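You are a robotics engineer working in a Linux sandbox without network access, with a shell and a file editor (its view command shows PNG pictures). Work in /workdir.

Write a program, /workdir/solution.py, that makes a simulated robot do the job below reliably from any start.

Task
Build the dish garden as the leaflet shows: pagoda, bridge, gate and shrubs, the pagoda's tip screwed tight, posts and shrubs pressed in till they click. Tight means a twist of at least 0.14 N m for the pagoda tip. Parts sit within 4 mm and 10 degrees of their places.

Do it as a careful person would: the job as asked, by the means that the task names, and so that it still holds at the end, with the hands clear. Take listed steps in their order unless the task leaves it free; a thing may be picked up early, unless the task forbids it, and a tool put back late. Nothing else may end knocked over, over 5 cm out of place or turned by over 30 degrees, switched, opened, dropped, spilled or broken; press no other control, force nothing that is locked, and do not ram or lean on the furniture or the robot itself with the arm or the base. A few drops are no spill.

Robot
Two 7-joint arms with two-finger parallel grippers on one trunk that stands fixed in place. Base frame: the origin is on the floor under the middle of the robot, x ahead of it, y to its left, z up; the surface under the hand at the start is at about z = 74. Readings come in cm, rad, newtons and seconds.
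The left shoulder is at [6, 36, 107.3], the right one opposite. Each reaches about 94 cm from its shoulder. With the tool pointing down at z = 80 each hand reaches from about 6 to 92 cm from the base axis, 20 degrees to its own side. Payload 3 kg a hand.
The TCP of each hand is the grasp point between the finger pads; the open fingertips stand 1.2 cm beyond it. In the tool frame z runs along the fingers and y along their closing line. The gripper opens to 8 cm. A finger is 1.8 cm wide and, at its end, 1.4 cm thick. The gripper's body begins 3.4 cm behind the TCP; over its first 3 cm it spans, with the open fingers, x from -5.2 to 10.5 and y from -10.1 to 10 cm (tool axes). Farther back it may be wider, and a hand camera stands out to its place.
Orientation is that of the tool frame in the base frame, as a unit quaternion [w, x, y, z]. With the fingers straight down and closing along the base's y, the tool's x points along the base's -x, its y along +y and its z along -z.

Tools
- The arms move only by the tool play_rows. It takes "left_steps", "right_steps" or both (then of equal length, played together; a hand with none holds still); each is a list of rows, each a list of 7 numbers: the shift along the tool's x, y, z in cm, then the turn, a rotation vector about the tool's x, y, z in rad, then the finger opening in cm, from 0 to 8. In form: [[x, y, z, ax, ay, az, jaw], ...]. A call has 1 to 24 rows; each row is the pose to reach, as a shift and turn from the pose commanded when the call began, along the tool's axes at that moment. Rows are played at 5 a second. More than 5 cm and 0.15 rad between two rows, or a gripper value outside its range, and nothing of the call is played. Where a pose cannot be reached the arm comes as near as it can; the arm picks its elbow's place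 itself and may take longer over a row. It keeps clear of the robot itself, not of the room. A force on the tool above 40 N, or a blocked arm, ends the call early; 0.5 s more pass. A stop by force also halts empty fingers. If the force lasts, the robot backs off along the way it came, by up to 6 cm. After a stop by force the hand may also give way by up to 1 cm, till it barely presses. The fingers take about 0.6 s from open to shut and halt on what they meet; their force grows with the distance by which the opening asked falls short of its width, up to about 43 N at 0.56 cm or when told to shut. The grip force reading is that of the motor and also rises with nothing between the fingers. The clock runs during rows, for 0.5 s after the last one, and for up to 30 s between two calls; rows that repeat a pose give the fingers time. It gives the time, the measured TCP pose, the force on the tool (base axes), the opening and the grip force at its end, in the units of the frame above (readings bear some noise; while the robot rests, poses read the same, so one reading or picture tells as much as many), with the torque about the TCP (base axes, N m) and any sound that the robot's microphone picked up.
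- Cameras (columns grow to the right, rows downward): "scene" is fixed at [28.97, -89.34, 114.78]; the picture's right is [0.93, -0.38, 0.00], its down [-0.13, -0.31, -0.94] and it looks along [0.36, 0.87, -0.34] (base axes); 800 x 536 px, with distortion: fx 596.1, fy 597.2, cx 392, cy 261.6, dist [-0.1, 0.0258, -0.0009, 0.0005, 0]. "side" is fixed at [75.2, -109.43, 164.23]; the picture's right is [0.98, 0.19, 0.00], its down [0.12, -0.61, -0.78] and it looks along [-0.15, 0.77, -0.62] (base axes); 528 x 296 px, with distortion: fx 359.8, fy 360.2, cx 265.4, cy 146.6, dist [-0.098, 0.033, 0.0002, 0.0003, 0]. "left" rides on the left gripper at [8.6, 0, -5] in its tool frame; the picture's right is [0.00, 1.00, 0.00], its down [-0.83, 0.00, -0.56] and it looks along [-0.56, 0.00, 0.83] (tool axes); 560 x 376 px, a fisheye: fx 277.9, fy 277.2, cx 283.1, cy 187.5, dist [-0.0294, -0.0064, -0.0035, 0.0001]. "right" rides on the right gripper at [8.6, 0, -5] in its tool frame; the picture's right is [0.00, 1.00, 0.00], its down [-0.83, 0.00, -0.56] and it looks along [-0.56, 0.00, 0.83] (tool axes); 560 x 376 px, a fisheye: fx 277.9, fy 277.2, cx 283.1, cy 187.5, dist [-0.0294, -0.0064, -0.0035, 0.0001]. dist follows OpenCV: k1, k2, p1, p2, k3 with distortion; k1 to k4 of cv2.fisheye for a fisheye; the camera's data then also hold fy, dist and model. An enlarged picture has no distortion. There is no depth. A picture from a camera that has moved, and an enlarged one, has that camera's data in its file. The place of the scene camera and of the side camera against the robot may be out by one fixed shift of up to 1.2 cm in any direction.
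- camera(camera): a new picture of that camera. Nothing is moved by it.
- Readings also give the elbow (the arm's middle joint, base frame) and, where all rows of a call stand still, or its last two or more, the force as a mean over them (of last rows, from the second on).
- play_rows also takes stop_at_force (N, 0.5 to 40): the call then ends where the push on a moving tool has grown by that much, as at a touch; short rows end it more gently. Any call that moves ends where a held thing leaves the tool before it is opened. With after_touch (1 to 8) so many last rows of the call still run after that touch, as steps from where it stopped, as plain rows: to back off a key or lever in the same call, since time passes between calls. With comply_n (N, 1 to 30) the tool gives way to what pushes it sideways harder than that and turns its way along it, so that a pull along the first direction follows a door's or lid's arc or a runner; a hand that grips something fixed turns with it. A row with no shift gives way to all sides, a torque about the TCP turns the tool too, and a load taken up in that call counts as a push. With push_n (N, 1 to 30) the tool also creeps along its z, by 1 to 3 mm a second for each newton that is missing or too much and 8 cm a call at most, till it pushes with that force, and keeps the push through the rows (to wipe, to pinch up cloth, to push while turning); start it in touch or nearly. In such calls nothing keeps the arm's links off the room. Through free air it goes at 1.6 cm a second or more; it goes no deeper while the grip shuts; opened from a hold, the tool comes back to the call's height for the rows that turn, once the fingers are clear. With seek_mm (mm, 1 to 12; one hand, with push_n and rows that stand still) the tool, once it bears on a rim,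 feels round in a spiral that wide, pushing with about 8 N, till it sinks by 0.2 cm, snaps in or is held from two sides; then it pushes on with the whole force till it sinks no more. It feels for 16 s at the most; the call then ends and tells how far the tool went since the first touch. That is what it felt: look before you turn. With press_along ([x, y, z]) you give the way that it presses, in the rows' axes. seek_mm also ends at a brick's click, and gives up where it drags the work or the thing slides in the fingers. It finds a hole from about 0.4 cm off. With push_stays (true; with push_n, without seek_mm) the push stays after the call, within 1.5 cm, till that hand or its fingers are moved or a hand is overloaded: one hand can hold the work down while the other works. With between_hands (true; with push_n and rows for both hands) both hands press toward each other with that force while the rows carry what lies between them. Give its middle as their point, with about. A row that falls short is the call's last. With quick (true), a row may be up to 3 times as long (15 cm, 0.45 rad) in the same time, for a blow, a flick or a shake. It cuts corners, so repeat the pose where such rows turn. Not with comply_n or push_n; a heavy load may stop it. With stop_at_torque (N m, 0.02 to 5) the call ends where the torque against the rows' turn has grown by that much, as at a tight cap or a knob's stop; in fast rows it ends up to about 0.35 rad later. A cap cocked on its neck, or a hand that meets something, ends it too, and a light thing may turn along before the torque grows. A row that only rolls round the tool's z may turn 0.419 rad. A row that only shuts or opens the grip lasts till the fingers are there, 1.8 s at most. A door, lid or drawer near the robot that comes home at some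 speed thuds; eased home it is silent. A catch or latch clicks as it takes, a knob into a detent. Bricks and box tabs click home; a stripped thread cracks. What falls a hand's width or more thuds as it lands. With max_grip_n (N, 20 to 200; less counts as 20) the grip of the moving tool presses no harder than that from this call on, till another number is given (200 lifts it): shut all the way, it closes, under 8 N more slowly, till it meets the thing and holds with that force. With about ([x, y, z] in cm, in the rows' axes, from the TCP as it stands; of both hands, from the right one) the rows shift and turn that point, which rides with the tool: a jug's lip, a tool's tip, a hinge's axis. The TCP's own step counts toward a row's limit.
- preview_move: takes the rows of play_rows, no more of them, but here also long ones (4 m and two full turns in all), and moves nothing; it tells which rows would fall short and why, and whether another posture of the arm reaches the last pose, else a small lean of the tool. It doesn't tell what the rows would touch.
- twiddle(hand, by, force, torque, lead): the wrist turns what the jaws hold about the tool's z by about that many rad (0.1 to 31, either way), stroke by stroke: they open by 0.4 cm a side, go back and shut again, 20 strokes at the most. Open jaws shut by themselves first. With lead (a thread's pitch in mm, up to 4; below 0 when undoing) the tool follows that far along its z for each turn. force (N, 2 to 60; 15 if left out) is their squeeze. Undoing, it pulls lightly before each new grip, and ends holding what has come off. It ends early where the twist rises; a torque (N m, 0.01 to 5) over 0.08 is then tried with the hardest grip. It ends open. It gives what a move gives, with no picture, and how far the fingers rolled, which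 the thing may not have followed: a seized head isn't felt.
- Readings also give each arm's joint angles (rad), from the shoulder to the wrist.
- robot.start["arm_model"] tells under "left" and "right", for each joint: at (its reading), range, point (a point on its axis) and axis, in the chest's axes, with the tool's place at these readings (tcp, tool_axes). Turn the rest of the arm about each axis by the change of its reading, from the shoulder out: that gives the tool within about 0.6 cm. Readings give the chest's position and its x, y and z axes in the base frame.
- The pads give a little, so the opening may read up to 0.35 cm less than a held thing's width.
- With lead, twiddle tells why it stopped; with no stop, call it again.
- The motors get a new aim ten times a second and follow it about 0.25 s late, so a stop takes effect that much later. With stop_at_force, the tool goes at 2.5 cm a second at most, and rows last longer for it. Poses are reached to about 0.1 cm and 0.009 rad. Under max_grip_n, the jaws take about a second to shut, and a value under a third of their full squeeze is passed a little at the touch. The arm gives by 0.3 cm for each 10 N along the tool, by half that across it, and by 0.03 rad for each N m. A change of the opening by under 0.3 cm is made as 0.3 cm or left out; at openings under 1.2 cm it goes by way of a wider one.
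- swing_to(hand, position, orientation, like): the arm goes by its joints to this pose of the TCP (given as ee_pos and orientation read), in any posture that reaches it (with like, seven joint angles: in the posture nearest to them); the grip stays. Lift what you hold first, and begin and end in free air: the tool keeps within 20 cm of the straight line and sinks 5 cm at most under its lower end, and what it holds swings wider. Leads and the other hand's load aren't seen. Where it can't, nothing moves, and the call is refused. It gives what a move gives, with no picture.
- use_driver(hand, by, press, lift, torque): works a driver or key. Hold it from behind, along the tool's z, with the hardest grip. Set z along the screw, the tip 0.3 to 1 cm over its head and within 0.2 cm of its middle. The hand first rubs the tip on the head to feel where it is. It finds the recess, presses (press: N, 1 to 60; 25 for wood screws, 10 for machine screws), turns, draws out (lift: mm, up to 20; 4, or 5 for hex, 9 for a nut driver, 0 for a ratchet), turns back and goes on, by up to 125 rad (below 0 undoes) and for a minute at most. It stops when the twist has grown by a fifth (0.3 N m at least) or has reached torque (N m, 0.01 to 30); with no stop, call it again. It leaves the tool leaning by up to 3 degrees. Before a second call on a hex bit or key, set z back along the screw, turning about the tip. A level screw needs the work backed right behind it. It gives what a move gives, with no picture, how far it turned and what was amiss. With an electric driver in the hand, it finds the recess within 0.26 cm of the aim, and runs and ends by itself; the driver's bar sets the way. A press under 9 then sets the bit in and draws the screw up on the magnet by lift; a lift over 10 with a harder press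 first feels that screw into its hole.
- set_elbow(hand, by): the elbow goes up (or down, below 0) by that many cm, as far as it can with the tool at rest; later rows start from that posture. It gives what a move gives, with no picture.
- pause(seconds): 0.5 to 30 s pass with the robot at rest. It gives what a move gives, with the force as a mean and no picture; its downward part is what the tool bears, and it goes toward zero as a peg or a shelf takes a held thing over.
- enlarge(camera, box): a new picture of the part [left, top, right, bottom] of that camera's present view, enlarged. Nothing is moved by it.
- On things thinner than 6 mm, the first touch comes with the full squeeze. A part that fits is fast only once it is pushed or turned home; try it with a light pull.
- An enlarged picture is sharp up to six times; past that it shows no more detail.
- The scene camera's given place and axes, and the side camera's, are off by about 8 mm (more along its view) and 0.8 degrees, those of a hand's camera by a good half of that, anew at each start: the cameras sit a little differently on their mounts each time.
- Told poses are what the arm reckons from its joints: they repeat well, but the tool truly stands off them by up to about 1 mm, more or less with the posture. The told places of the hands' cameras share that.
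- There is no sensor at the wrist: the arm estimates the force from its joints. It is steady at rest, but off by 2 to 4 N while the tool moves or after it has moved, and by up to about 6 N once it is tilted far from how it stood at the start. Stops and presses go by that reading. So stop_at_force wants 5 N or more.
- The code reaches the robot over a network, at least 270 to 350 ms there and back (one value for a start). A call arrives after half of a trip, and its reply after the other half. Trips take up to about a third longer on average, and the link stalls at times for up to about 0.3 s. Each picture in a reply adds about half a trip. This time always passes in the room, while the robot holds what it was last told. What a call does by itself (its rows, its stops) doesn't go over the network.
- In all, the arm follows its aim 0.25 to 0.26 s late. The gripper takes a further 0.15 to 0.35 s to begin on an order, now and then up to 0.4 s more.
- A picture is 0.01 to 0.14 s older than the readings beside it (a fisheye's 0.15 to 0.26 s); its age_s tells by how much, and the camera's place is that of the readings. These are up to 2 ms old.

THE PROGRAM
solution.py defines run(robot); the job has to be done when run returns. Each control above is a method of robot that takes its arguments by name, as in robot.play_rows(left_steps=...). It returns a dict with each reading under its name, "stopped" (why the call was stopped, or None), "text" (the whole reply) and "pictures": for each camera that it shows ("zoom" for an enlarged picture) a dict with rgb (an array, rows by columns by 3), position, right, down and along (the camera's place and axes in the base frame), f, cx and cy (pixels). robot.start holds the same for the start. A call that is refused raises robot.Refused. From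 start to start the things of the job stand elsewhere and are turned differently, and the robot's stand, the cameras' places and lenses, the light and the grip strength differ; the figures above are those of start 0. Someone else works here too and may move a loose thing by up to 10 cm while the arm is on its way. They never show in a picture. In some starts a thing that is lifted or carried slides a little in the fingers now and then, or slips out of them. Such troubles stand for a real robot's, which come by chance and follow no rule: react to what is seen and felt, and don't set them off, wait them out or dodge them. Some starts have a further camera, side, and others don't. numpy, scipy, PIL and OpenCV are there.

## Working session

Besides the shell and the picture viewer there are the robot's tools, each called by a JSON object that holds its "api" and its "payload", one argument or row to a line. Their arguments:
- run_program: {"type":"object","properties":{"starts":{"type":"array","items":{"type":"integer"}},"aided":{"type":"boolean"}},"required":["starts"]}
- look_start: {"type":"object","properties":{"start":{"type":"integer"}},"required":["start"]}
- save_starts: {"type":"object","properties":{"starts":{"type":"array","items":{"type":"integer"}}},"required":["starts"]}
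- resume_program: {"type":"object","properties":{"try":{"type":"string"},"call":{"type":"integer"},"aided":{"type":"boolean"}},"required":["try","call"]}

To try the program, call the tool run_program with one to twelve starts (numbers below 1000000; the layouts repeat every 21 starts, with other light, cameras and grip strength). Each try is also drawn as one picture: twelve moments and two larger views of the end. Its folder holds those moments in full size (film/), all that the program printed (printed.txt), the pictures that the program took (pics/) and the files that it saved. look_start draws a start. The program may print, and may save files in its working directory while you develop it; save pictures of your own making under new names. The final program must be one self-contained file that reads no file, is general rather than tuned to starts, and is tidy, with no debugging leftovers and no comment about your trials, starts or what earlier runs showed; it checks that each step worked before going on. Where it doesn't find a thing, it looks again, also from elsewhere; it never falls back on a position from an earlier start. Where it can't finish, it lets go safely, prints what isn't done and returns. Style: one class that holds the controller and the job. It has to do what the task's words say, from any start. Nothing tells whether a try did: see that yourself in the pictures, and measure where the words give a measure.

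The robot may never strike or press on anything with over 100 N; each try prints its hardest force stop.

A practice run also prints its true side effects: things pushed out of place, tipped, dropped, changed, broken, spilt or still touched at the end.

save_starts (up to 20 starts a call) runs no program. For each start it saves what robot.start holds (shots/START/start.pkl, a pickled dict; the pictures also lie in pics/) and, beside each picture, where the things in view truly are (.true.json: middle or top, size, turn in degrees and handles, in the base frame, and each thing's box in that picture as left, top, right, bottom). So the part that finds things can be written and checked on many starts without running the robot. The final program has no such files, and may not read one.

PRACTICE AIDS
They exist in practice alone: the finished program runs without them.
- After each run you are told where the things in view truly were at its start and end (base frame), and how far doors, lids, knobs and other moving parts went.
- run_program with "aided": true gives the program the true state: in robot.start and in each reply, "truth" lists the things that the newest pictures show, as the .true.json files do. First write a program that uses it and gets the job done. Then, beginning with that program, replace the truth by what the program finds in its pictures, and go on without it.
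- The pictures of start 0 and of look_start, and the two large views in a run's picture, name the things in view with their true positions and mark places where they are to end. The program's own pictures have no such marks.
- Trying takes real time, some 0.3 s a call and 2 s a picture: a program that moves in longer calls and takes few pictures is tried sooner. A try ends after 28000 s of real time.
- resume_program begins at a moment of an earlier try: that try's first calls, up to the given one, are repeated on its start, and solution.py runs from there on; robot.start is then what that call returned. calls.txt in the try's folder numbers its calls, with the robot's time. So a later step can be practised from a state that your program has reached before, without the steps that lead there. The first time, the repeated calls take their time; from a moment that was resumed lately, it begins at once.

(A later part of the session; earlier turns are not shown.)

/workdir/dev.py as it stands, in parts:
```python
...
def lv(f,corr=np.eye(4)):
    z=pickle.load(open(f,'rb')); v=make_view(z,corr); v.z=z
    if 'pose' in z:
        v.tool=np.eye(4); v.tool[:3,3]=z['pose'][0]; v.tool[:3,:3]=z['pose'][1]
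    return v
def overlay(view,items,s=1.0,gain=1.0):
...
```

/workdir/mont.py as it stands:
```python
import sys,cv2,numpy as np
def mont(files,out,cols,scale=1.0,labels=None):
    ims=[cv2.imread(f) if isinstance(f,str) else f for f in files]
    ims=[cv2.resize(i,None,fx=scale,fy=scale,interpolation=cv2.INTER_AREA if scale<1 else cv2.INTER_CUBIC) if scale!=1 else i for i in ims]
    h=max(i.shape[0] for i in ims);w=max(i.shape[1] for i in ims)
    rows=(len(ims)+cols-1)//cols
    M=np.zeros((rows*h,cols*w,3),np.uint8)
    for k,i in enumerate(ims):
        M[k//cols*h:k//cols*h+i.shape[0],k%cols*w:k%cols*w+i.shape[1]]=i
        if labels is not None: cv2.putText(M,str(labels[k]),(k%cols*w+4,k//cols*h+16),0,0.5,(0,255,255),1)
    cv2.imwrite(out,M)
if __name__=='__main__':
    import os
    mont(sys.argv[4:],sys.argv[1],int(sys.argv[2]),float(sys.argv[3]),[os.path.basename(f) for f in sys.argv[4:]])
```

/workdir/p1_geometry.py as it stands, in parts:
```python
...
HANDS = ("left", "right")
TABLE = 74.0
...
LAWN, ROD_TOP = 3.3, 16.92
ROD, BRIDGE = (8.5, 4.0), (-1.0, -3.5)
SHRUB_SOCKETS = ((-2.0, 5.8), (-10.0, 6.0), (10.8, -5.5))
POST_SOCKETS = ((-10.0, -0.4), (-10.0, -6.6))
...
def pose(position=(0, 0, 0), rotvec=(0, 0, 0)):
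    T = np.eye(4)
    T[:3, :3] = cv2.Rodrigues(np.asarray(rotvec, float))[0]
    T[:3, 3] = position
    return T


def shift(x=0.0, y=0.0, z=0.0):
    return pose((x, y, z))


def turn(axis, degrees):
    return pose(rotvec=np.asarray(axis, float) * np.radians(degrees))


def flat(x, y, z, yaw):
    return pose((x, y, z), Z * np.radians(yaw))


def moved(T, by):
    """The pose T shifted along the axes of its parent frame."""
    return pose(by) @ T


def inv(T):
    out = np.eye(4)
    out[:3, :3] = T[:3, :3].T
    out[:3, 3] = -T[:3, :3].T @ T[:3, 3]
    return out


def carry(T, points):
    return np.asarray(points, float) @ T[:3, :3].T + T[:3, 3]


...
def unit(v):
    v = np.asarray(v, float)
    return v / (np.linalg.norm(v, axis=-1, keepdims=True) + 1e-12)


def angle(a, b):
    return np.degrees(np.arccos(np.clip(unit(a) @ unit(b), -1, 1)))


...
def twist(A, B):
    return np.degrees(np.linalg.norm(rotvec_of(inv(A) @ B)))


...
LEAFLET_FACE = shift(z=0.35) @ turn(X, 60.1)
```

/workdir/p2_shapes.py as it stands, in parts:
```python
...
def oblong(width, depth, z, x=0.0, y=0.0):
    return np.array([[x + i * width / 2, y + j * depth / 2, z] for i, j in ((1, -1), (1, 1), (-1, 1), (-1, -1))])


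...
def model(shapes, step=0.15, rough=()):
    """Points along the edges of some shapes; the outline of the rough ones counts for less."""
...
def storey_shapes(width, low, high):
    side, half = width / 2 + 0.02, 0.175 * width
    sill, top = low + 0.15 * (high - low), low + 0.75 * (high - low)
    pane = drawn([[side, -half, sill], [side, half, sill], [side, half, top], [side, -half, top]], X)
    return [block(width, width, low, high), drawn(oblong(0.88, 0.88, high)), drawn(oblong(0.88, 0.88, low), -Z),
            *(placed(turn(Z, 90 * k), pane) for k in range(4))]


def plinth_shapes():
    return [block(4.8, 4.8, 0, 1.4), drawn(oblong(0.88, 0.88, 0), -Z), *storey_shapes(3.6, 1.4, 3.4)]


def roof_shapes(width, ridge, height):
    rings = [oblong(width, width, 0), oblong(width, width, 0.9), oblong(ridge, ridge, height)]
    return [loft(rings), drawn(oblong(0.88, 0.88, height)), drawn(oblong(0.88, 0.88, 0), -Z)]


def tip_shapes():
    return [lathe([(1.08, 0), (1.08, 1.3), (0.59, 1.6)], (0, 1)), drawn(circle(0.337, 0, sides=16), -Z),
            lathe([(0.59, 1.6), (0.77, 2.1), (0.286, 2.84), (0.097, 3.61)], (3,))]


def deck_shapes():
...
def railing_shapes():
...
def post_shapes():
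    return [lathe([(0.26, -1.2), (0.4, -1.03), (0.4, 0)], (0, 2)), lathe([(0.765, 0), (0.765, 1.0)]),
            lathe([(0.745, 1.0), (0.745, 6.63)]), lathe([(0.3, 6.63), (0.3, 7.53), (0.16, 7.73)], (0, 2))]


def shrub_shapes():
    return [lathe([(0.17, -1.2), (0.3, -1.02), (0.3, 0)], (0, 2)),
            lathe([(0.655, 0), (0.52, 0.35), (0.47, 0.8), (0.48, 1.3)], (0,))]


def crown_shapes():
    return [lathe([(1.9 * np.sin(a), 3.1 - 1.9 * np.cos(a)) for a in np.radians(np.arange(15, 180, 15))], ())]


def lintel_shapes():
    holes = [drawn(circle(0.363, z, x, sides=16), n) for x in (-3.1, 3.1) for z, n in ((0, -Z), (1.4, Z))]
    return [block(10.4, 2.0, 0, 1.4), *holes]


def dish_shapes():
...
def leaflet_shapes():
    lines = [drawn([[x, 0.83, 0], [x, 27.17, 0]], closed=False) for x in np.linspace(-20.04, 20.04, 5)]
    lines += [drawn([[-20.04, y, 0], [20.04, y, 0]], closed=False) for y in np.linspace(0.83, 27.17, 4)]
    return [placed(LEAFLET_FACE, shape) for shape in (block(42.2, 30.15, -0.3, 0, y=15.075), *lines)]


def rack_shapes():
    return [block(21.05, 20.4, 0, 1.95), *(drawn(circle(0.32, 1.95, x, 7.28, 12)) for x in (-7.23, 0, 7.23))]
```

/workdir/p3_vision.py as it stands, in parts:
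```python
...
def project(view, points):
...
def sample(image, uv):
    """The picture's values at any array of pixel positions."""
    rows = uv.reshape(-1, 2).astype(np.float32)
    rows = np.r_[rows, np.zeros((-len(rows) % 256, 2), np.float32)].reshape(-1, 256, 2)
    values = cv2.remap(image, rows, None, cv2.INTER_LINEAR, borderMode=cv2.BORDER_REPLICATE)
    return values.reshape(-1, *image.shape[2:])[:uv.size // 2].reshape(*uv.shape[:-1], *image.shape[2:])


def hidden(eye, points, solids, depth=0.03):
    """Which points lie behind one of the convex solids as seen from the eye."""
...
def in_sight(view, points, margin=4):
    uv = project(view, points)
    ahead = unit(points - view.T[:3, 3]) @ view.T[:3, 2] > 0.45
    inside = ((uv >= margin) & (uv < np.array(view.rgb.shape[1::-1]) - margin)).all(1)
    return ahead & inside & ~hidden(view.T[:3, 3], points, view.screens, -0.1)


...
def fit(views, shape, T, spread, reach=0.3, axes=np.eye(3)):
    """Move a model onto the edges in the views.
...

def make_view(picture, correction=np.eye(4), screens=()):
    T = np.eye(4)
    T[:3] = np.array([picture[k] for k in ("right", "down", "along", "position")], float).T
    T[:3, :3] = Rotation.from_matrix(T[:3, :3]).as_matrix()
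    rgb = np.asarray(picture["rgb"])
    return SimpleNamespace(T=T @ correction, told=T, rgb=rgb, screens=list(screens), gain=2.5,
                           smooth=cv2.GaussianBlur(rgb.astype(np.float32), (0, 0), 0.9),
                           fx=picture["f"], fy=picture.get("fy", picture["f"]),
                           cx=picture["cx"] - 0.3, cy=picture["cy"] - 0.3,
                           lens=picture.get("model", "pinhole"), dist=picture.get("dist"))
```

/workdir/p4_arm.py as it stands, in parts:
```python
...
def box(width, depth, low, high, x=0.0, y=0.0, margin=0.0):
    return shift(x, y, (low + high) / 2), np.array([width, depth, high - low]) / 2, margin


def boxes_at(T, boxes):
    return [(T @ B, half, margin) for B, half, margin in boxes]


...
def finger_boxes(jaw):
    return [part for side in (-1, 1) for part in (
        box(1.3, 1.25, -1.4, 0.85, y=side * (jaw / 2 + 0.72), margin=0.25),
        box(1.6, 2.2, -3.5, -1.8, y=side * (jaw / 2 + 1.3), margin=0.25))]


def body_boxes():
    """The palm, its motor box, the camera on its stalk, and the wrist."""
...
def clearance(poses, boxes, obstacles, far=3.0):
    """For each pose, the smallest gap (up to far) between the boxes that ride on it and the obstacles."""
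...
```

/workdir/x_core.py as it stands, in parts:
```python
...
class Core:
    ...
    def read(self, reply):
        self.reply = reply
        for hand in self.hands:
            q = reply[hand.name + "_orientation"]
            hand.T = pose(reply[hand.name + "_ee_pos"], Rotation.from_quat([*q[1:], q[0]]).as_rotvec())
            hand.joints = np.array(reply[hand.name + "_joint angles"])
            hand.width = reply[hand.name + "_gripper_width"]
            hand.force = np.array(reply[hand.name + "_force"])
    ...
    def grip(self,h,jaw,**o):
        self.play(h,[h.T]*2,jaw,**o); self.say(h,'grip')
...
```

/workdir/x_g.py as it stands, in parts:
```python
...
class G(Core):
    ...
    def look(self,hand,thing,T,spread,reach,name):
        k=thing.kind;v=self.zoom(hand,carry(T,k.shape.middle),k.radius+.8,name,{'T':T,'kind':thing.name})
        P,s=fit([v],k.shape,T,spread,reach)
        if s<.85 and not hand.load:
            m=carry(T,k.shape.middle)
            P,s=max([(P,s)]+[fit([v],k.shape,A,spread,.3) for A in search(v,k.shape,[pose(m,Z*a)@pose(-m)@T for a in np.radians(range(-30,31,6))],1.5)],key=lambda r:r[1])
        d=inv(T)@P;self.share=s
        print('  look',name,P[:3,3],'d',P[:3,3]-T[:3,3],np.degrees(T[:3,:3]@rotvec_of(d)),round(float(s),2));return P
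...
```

```bash
cd /workdir && mkdir -p old && cp p*.py x_*.py old/ && cat > p5_kinds.py <<'E'
# ------------------------------------------------------------------------------------ parts

def make_kind(shapes, colours, boxes, turns, holds=(), rests=(), rough=(), step=0.1):
    """What is known of a kind of part.

    colours: one for each solid; turns: its symmetry about z; rests: the turns in which it can lie;
    holds: where the jaws can take it, each as a closing axis, a width and a point.
    """
    corners = [np.unique([end for edge in edges for end in edge[:2]], axis=0)
               for edges, solids in [*shapes, *rough] if solids]
    shape, hull = model(shapes, step, rough), np.concatenate(corners)
    return SimpleNamespace(shape=shape, hull=hull, paint=list(zip(itertools.cycle(colours.split()), corners)),
                           boxes=boxes, turns=turns, round=turns > 4, holds=holds, rests=rests,
                           radius=np.linalg.norm(hull - shape.middle, axis=1).max())


UPRIGHT, ON_SIDE, ON_FLANK, UPSIDE_DOWN = np.eye(4), turn(Y, 90), turn(X, 90), turn(Y, 180)


def storey_kind(width, height):
    return make_kind(storey_shapes(width, 0, height), "red", [box(width, width, 0, height)], 4,
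                     [(Y, width, Z * 1.3), (Y, width, Z * 0.5), (Z, height, Z * height / 2)],
                     [UPRIGHT, ON_SIDE, UPSIDE_DOWN])


def roof_kind(width, ridge, height):
    return make_kind(roof_shapes(width, ridge, height), "dark", [box(width, width, 0, 0.9), box(ridge, ridge, 0, height)],
                     4, [(Y, width, Z * 1.0), (Z, height, Z * height / 2)], [UPRIGHT, ON_SIDE, UPSIDE_DOWN])


def shrub_kind(colour):
    holds = [(turn(X, a)[:3, 1], 3.8, Z * 3.1) for a in (0, 30, -30, 55, -55)] + [(Y, 1.2, Z * 0.2)]
    return make_kind(shrub_shapes(), "brass dark " + colour,
                     [box(0, 0, 3.1, 3.1, margin=1.9), box(0, 0, -0.7, 1.5, margin=0.5)], 24, holds,
                     [ON_SIDE, turn(Y, 101), UPSIDE_DOWN], crown_shapes())


KINDS = {
    "plinth": make_kind(plinth_shapes(), "stone red", [box(4.8, 4.8, 0, 1.4), box(3.6, 3.6, 1.4, 3.4)], 4,
                        [(Y, 3.6, Z * 3.3), (Y, 4.8, Z * 0.7), (Z, 3.4, Z * 1.7)],
                        [UPRIGHT, turn(Y, 106.7), ON_SIDE, UPSIDE_DOWN]),
    "large roof": roof_kind(5.8, 3.6, 2.1),
    "large storey": storey_kind(3.1, 1.8),
    "medium roof": roof_kind(4.7, 2.8, 1.9),
    "small storey": storey_kind(2.3, 1.6),
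    "small roof": roof_kind(3.6, 2.0, 1.7),
    "tip": make_kind(tip_shapes(), "brass", [box(2.0, 2.0, 0, 1.3), box(1.2, 1.2, 1.3, 3.6)], 12,
                     [(Y, 2.1, Z * 1.0), (Z, 3.6, Z * 1.8)], [UPRIGHT, ON_SIDE, turn(Y, 104)]),
    "deck": make_kind(deck_shapes(), "wood", [box(10, 5, 0, 1.5), box(6, 5, 0, 2.4)], 2,
                      [(Y, 5.0, (x, 0, 1.6)) for x in (0, 2, -2)] + [(Z, 2.4, (0, 0, 1.2))],
                      [UPRIGHT, ON_FLANK, UPSIDE_DOWN]),
    "railing": make_kind(railing_shapes(), "red", [box(8.1, 0.5, 1.6, 4.0), box(4.6, 0.5, 0, 1.6)], 2,
                         [(Y, 0.5, (x, 0, 3.2)) for x in (0, 1.8, -1.8)] + [(Z, 4.1, (x, 0, 2.0)) for x in (1.2, -1.2)],
                         [ON_FLANK, UPRIGHT]),
    "red shrub": shrub_kind("red"),
    "green shrub": shrub_kind("leaf"),
    "post": make_kind(post_shapes(), "brass dark red brass", [box(1.5, 1.5, 0, 6.63), box(0.6, 0.6, -1.2, 7.73)], 24,
                      [(Y, 1.5, Z * 4.9), (Y, 1.5, Z * 5.8), (Y, 1.5, Z * 1.6)], [ON_SIDE]),
    "lintel": make_kind(lintel_shapes(), "dark", [box(10.4, 2.0, 0, 1.4)], 2,
                        [(axis, width, (x, 0, 0.7)) for axis, width in ((Y, 2.0), (Z, 1.4)) for x in (0, 2.2, -2.2)],
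                        [UPRIGHT, ON_FLANK]),
}
RACK_PLACES = [("railing", shift(x, 0, 2.0)) for x in (5.5, -5.5)] + [("post", shift(x, -7, 1.95)) for x in (2, -4)]
DISH = make_kind(dish_shapes(), "stone", [box(30, 20, 0, 3.5), box(0.74, 0.74, LAWN, ROD_TOP, *ROD)], 1, step=0.2)
DISH.paint = [("lawn", oblong(28.6, 18.6, LAWN)), ("pond", oblong(4.0, 11.0, LAWN + 0.01, -1.0, -3.7))]
RACK = make_kind(rack_shapes(), "wood", [box(21.05, 20.4, 0, 1.95), *(box(4.6, 1.3, 0, 3.0, x) for x in (5.5, -5.5))],
                 1, step=0.4)
LEAFLET = make_kind(leaflet_shapes(), "stone", boxes_at(LEAFLET_FACE, [box(42.2, 30.2, -0.3, 0, y=15.1, margin=0.5)])
                    + [box(42.2, 10, 0, 12, y=13), box(300, 10, 0, 80, y=24)], 1, step=0.8)
TILTS = (0, 15, -15, 28, -28, 37, -42, -48, -53)


def leaflet_steps():
    """Each step: the part, its seat in the dish's frame, and from how far above it is threaded on."""
    stack = (("plinth", 3.3), ("large roof", 6.7), ("large storey", 8.8), ("medium roof", 10.6),
             ("small storey", 12.5), ("small roof", 14.1), ("tip", 15.8))
    steps = [(name, shift(*ROD, z), ROD_TOP - z) for name, z in stack]
    steps.append(("deck", shift(*BRIDGE, LAWN), 0.65))
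    steps += [("railing", shift(BRIDGE[0], BRIDGE[1] + y, LAWN + 0.9), 1.5) for y in (1.7, -1.7)]
    steps += [(name, shift(*spot, LAWN - 0.05), 1.2)
              for name, spot in zip(("red shrub", "green shrub", "green shrub"), SHRUB_SOCKETS)]
    steps += [("post", shift(*spot, LAWN - 0.05), 1.2) for spot in POST_SOCKETS]
    steps.append(("lintel", flat(*np.mean(POST_SOCKETS, 0), LAWN + 6.58, 90), 1.1))
    return [SimpleNamespace(name=name, seat=seat, entry=entry, thing=None) for name, seat, entry in steps]


def alike(kind, T):
    """The poses that look the same as T."""
    return [T @ turn(Z, a) for a in range(0, 360, 360 // kind.turns)]


def unrolled(kind, T):
    """For a round part that is not upright, the like pose whose y axis is level."""
    if not kind.round or abs(T[2, 2]) > 0.95:
        return T
    return flat(*T[:3, 3], np.degrees(np.arctan2(T[1, 2], T[0, 2]))) @ turn(Y, angle(Z, T[:3, 2]))


def lowest(kind, T):
    return carry(T, kind.hull)[:, 2].min()


def centre(kind, T):
    return carry(T, kind.shape.middle)


def resting(kind, rest):
    """The part as it lies in the given way, with its middle over the origin."""
    return pose(-np.r_[centre(kind, rest)[:2], lowest(kind, rest)]) @ rest


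def fingertip_drop(P, width):
    """How far the open fingertips reach below the TCP."""
    return np.abs(P[2, :3]) @ (0.9, width / 2 + 2.1, 0) - 1.2 * min(P[2, 2], 0)


def grips_of(kind, T, floor):
    """The ways in which the jaws can close on a part that lies at T, as tool poses in the part's frame."""
    upright = abs(T[2, 2]) > 0.95
    spins = [turn(Z, a) for a in range(0, 180, 360 // kind.turns)] if upright or not kind.round else [UPRIGHT]
    grips = []
    for (index, (axis, width, point)), spin in itertools.product(enumerate(kind.holds), spins):
        closing = (T @ spin)[:3, :3] @ axis
        if abs(closing[2]) > 0.45 or (axis[2] == 1 and spin is not spins[0]):
            continue
        for side, tilt in itertools.product((-1, 1), TILTS):
            P = pose(carry(T @ spin, point))
            across = unit(np.cross(side * closing, -Z))
            P[:3, :3] = np.c_[across, side * closing, np.cross(across, side * closing)] @ turn(Y, -tilt)[:3, :3]
            P[2, 3] = max(P[2, 3], floor + 0.1 + fingertip_drop(P, width))
            grips.append(SimpleNamespace(pose=inv(T) @ P, width=width, cost=0.005 * abs(tilt) + 0.15 * min(index, 2)))
    room = [clearance([g.pose], finger_boxes(g.width + 0.5), kind.boxes, 0.2)[0] for g in grips]
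    palm = clearance([g.pose for g in grips], body_boxes(), kind.boxes, 0.3) if grips else []
    return [g for g, a, b in zip(grips, room, palm) if a > 0 and b > 0.1]


def set_down_pose(kind, R, grip):
    """The tool pose that lays a held part down as R; the part may lean a little and tip into place."""
    P = R @ grip.pose
    tilt = np.degrees(np.arctan2(-P[2, 0], -P[2, 2]))
    P = P @ turn(Y, np.clip(tilt - np.clip(tilt, -42, 30), -25, 25))
    depth = min(lowest(kind, P @ inv(grip.pose)), P[2, 3] - fingertip_drop(P, grip.width) - 0.1)
    return moved(P, Z * (lowest(kind, R) - depth))


E
cat > p6_finder.py <<'E'
# ---------------------------------------------------------------------------------- finding

def rays(view, uv):
    """The directions in which pixels look."""
    flat_uv = (np.asarray(uv, float) - (view.cx, view.cy)) / (view.fx, view.fy)
    seen = np.linalg.norm(flat_uv, axis=-1, keepdims=True) + 1e-9
    true = seen
    if view.lens != "pinhole":
        terms = [*view.dist[::-1], 1] if view.lens == "fisheye" else [view.dist[1], view.dist[0], 1]
        for _ in range(6):
            true = np.minimum(seen / np.polyval(terms, true ** 2), 1.3)
    slope = np.tan(true) if view.lens == "fisheye" else true
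    return unit(np.concatenate([flat_uv * slope / seen, np.ones_like(seen)], -1)) @ view.T[:3, :3].T


def on_level(view, uv, z):
    """Where the rays of pixels meet the level z."""
    direction, eye = rays(view, uv), view.T[:3, 3]
    return eye + direction * (z - eye[2]) / np.minimum(direction[..., 2:], -0.05)


def colour_map(view, shrink):
    """The view at a coarser pitch: a mask for each colour, and which pixels nothing known hides."""
    image = cv2.resize(view.smooth, None, fx=1 / shrink, fy=1 / shrink, interpolation=cv2.INTER_AREA)
    logs = np.log((image + 4) / (view.white + 4))
    red, blue, light = logs[..., 0] - logs[..., 1], logs[..., 2] - logs[..., 1], logs.mean(2)
    neutral = np.maximum(np.abs(red), np.abs(blue)) < 0.1
    shade = light - ndimage.maximum_filter(np.where(neutral, light, -1).clip(-0.35, 0.1), image.shape[0] // 4)
    masks = {"red": red > 0.47, "leaf": (red < -0.25) & (blue < -0.72), "pond": (red < -0.45) & (blue > 0.15),
             "lawn": (red < -0.17) & (blue < -0.25), "brass": (np.abs(red - 0.19) < 0.3) & (blue < -0.56),
             "wood": (np.abs(red - 0.3) < 0.17) & (np.abs(blue + 0.41) < 0.16),
             "dark": (np.abs(red - 0.14) < 0.21) & (np.abs(blue + 0.09) < 0.17)
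             & (shade < np.where(np.minimum(red, -blue) > 0.07, -0.25, -0.42))}
    pixels = (np.stack(np.meshgrid(*map(np.arange, image.shape[1::-1])), -1) + 0.5) * shrink - 0.5
    ground = on_level(view, pixels, TABLE)
    free = ~hidden(view.T[:3, 3], ground.reshape(-1, 3), view.screens, -0.15).reshape(ground.shape[:2])
    return SimpleNamespace(masks=masks, free=free, shrink=shrink, pixels=pixels, ground=ground)


def blobs(view, colour, smallest, largest, within):
    """The middle pixels of the patches of a colour whose area on the table (cm²) is in the given range."""
    chart = view.chart
    mask = chart.masks[colour] & chart.free & within
    area = np.abs(np.cross(*np.gradient(chart.ground, axis=(0, 1)))[..., 2])
    labels, count = ndimage.label(ndimage.binary_closing(mask) | mask)
    sizes = ndimage.sum(area, labels, np.arange(count) + 1)
    return [np.average(chart.pixels[labels == k + 1], 0, area[labels == k + 1])
            for k in np.argsort(-sizes) if smallest < sizes[k] < largest]


def match(view, paint, middle, guesses, radius):
    """Slide each guessed pose over the picture by up to radius (cm) till its colours fit best.

    Returns (score, pose) for each, best first. A score of 1 says that every patch is filled with its
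    colour and that the colour ends at the patch's border.
    """
    size = max(np.ptp(np.concatenate([points for _, points in paint]), axis=0))
    scale = view.fx / np.linalg.norm(carry(guesses[0], middle) - view.T[:3, 3])
    chart = colour_map(view, max(1.0, scale * max(size / 60, 0.1)))
    scale /= chart.shrink
    band, slide = 2 * int(max(0.35, size / 20) * scale) + 1, int(radius * scale)
    margin = int((size + 2) * scale) + slide
    colours = {colour for colour, _ in paint if colour in chart.masks}
    maps = {c: np.pad(np.where(chart.free, chart.masks[c], 0.3).astype(np.float32), margin, constant_values=0.3)
            for c in colours}
    results = []
    for T in guesses:
        pieces = sorted(((c, carry(T, points)) for c, points in paint),
                        key=lambda piece: -np.linalg.norm(piece[1].mean(0) - view.T[:3, 3]) if len(paint) > 2 else 0)
        outlines = [(project(view, points) + 0.5) / chart.shrink - 0.5 + margin for _, points in pieces]
        low = np.floor(np.concatenate(outlines).min(0)).astype(int) - band
        high = np.ceil(np.concatenate(outlines).max(0)).astype(int) + band
        if (low < slide).any() or (high + slide > np.array(chart.free.shape[::-1]) + 2 * margin).any():
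            continue
        canvas = np.zeros((high - low)[::-1], np.uint8)
        for (colour, _), points in zip(pieces, outlines):
            cv2.fillConvexPoly(canvas, cv2.convexHull(np.round((points - low) * 16).astype(np.int32)),
                               1 + sorted(colours).index(colour) if colour in colours else 99, shift=4)
        scores, total = np.zeros((2 * slide + 1,) * 2, np.float32), 1e-6
        for index, colour in enumerate(sorted(colours)):
            inside = canvas == index + 1
            around = cv2.dilate(inside.astype(np.uint8), np.ones((band, band), np.uint8)).astype(bool) & ~inside
            if inside.any():
                stencil = (inside / inside.sum() - around / around.sum()).astype(np.float32)
                window = maps[colour][low[1] - slide:high[1] + slide, low[0] - slide:high[0] + slide]
                scores += np.sqrt(inside.sum()) * cv2.matchTemplate(window, stencil, cv2.TM_CCORR)
                total += np.sqrt(inside.sum())
        _, score, _, best = cv2.minMaxLoc(scores)
        point = carry(T, middle)
        found = on_level(view, project(view, point)[0] + (np.array(best) - slide) * chart.shrink, point[2])
        results.append((score / total, moved(T, found - point)))
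    return sorted(results, key=lambda result: -result[0])


def likeness(view, kind, T):
    """How well the colours in the view agree with a part at T, from 0 to 1."""
    return max([0.0] + [score for score, _ in match(view, kind.paint, kind.shape.middle, [T], 0)])


def poses_at(view, uv, kind, rests, floor):
    """The poses in which a part could lie on the floor, its middle seen at the pixel uv."""
    poses = []
    for rest in rests:
        R = resting(kind, rest)
        span = 360 if abs(rest[2, 2]) < 0.95 and kind.turns != 2 else 360 // kind.turns
        span = 360 if rest is ON_FLANK else span
        x, y, _ = on_level(view, uv, floor + centre(kind, R)[2])
        poses += [flat(x, y, floor, yaw) @ R for yaw in np.arange(0, span, 15 if kind.radius < 3.5 else 9)]
    return poses


def identify(view, uv, kind, rests, floors):
    """The best reading of the view as a part of this kind near the pixel uv: (merit, pose)."""
    guesses = [T for floor in floors for T in poses_at(view, uv, kind, rests, floor)]
    ranked, best = match(view, kind.paint, kind.shape.middle, guesses, 1.0 + kind.radius / 3), (0.0, None)
    tried = []
    for score, T in ranked:
        if score < max(0.3, ranked[0][0] - 0.15) or len(tried) == 6:
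            break
        if all(twist(T, other) > 25 or abs(T[2, 3] - other[2, 3]) > 1 for other in tried):
            tried.append(T)
            T, share = fit([view], kind.shape, T, (0.5, 0.5, 0.03, 0.5, 0.5, 8), 0.3)
            best = max(best, (min(1.0, 1.15 * likeness(view, kind, T)) * share, T), key=lambda b: b[0])
    return best


E
python3 - <<'E'
s=open('/workdir/p3_vision.py').read()
s=s.replace("def make_view(picture, correction=np.eye(4), screens=()):","def make_view(picture, correction=np.eye(4), screens=(), white=None):")
s=s.replace("screens=list(screens), gain=2.5,","screens=list(screens), white=white, gain=2.5,")
open('/workdir/p3_vision.py','w').write(s)
E
cat > t3.py <<'E'
from dev import *
import time
TABLEPTS=np.array([(x,y,74) for x in range(42,60,2) for y in range(-44,45,3)])
def white_of(v):
    ok=in_sight(v,TABLEPTS);return np.median(sample(v.smooth,project(v,TABLEPTS[ok])),0)
ims=[]
for R in sorted(glob.glob('runs/02[78]_*')):
    W={h:white_of(lv(f'{R}/A{h}.pkl')) for h in HANDS};out=[];t0=time.time()
    for z in sorted(glob.glob(R+'/Z*.pkl')):
        v=lv(z);t=v.z['truth'];v.white=W[v.z['hand']];n=t['name']
        if 'post' in n or 'railing' in n: continue
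        uv=project(v,np.array(t['centre']))[0]+np.random.randn(2)*15
        res=sorted(((*identify(v,uv,k,k.rests if len(sys.argv)>1 else k.rests[:1 if name!='tip' and 'shrub' not in name else 3],[74]),name) for name,k in KINDS.items()),key=lambda r:-r[0])
        m,T,name=res[0];ok=name in n
        e=np.linalg.norm(centre(KINDS[name],T)[:2]-t['centre'][:2]) if T is not None else -1
        out.append('%s%s %.2f/%.2f %.1f %d'%('' if ok else 'XX '+n+'->',name,m,res[1][0],e,angle(T[:3,2],Z) if T is not None else -1))
        if not ok or m<.55: ims.append(overlay(v,[(KINDS[name].shape,T)] if T is not None else [],.6))
    print(R[-3:],round(time.time()-t0),' | '.join(out))
if ims: mont(ims[:20],'v/a.png',5)
E
python3 t3.py
```

```text
100 10 deck 0.98/0.00 0.9 0 | lintel 0.91/0.29 1.0 0 | red shrub 0.70/0.51 1.2 89 | large storey 0.99/0.35 0.7 0 | medium roof 0.87/0.46 0.5 0 | green shrub 0.69/0.28 1.0 89 | plinth 0.99/0.38 0.8 0 | large roof 0.94/0.36 0.6 0 | small storey 0.96/0.34 0.7 0 | small roof 0.94/0.36 0.7 0 | tip 0.82/0.00 0.6 90
101 10 deck 1.00/0.00 0.1 0 | XX red shrub->large storey 0.69/0.64 1.6 0 | large storey 0.94/0.38 0.4 0 | medium roof 0.91/0.26 0.5 0 | small storey 0.86/0.41 0.3 0 | small roof 0.93/0.33 0.4 0 | lintel 0.90/0.21 0.6 1 | green shrub 0.75/0.27 0.3 89 | plinth 0.93/0.33 0.5 0 | large roof 0.94/0.31 0.4 0 | tip 0.84/0.00 0.5 89
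102 9 deck 1.00/0.00 0.6 0 | red shrub 0.90/0.52 0.9 89 | large storey 0.97/0.32 0.5 0 | small storey 0.95/0.31 0.4 0 | small roof 0.91/0.28 0.6 0 | lintel 0.99/0.23 0.8 0 | green shrub 0.76/0.30 1.0 89 | plinth 0.98/0.36 0.6 0 | large roof 0.93/0.32 0.5 0 | medium roof 0.94/0.29 0.4 0 | tip 0.83/0.00 0.4 90
105 10 red shrub 0.73/0.71 0.2 100 | plinth 0.78/0.31 0.4 1 | medium roof 0.87/0.32 0.2 0 | small storey 0.84/0.30 0.5 0 | deck 0.98/0.00 0.1 1 | lintel 0.87/0.17 0.9 0 | green shrub 0.76/0.23 0.1 89 | large roof 0.94/0.37 0.8 1 | large storey 0.94/0.36 0.4 0 | small roof 0.81/0.29 0.1 0 | tip 0.60/0.00 0.7 89
108 10 lintel 0.99/0.20 0.5 1 | green shrub 0.75/0.00 0.5 100 | large storey 0.98/0.36 0.5 0 | small storey 0.93/0.33 0.3 0 | small roof 0.89/0.45 0.3 0 | deck 1.00/0.00 0.3 0 | XX red shrub->large storey 0.74/0.52 1.1 0 | plinth 0.89/0.37 0.5 0 | large roof 0.86/0.31 0.3 0 | medium roof 0.94/0.39 0.5 0 | tip 0.85/0.00 0.6 103
112 10 lintel 0.78/0.19 0.2 0 | tip 0.78/0.00 0.3 104 | plinth 0.98/0.28 0.4 0 | large roof 0.97/0.33 0.3 0 | large storey 0.96/0.34 0.3 0 | small roof 0.93/0.32 0.3 0 | deck 1.00/0.00 0.3 0 | green shrub 0.80/0.00 0.2 89 | red shrub 0.73/0.70 0.1 100 | medium roof 0.95/0.29 0.3 0 | small storey 0.89/0.42 0.2 0
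116 10 plinth 0.94/0.34 0.2 0 | small storey 0.94/0.30 0.1 0 | deck 1.00/0.23 0.2 0 | lintel 0.89/0.18 0.3 0 | tip 0.82/0.00 0.0 103 | green shrub 0.76/0.29 0.4 100 | XX red shrub->large storey 0.69/0.68 1.1 0 | large roof 0.92/0.36 0.1 0 | large storey 0.97/0.35 0.1 0 | medium roof 0.89/0.32 0.2 0 | small roof 0.89/0.32 0.1 0
118 10 lintel 0.83/0.18 0.1 0 | green shrub 0.66/0.00 0.7 90 | medium roof 0.94/0.38 0.6 0 | small storey 0.90/0.30 0.7 0 | deck 1.00/0.00 0.6 0 | red shrub 0.76/0.70 0.5 89 | plinth 0.98/0.31 0.8 0 | large roof 0.97/0.32 0.7 0 | large storey 1.00/0.34 0.8 0 | small roof 0.92/0.31 0.7 0 | tip 0.88/0.00 1.0 90
119 10 lintel 0.94/0.15 0.9 0 | red shrub 0.80/0.40 0.6 90 | large storey 0.95/0.40 0.4 0 | medium roof 0.71/0.41 0.5 0 | small storey 0.95/0.38 0.3 0 | deck 0.89/0.00 0.8 1 | tip 0.75/0.00 0.5 103 | green shrub 0.64/0.29 0.5 90 | plinth 0.94/0.40 0.4 0 | large roof 0.82/0.25 0.3 1 | small roof 0.81/0.36 0.4 0
```

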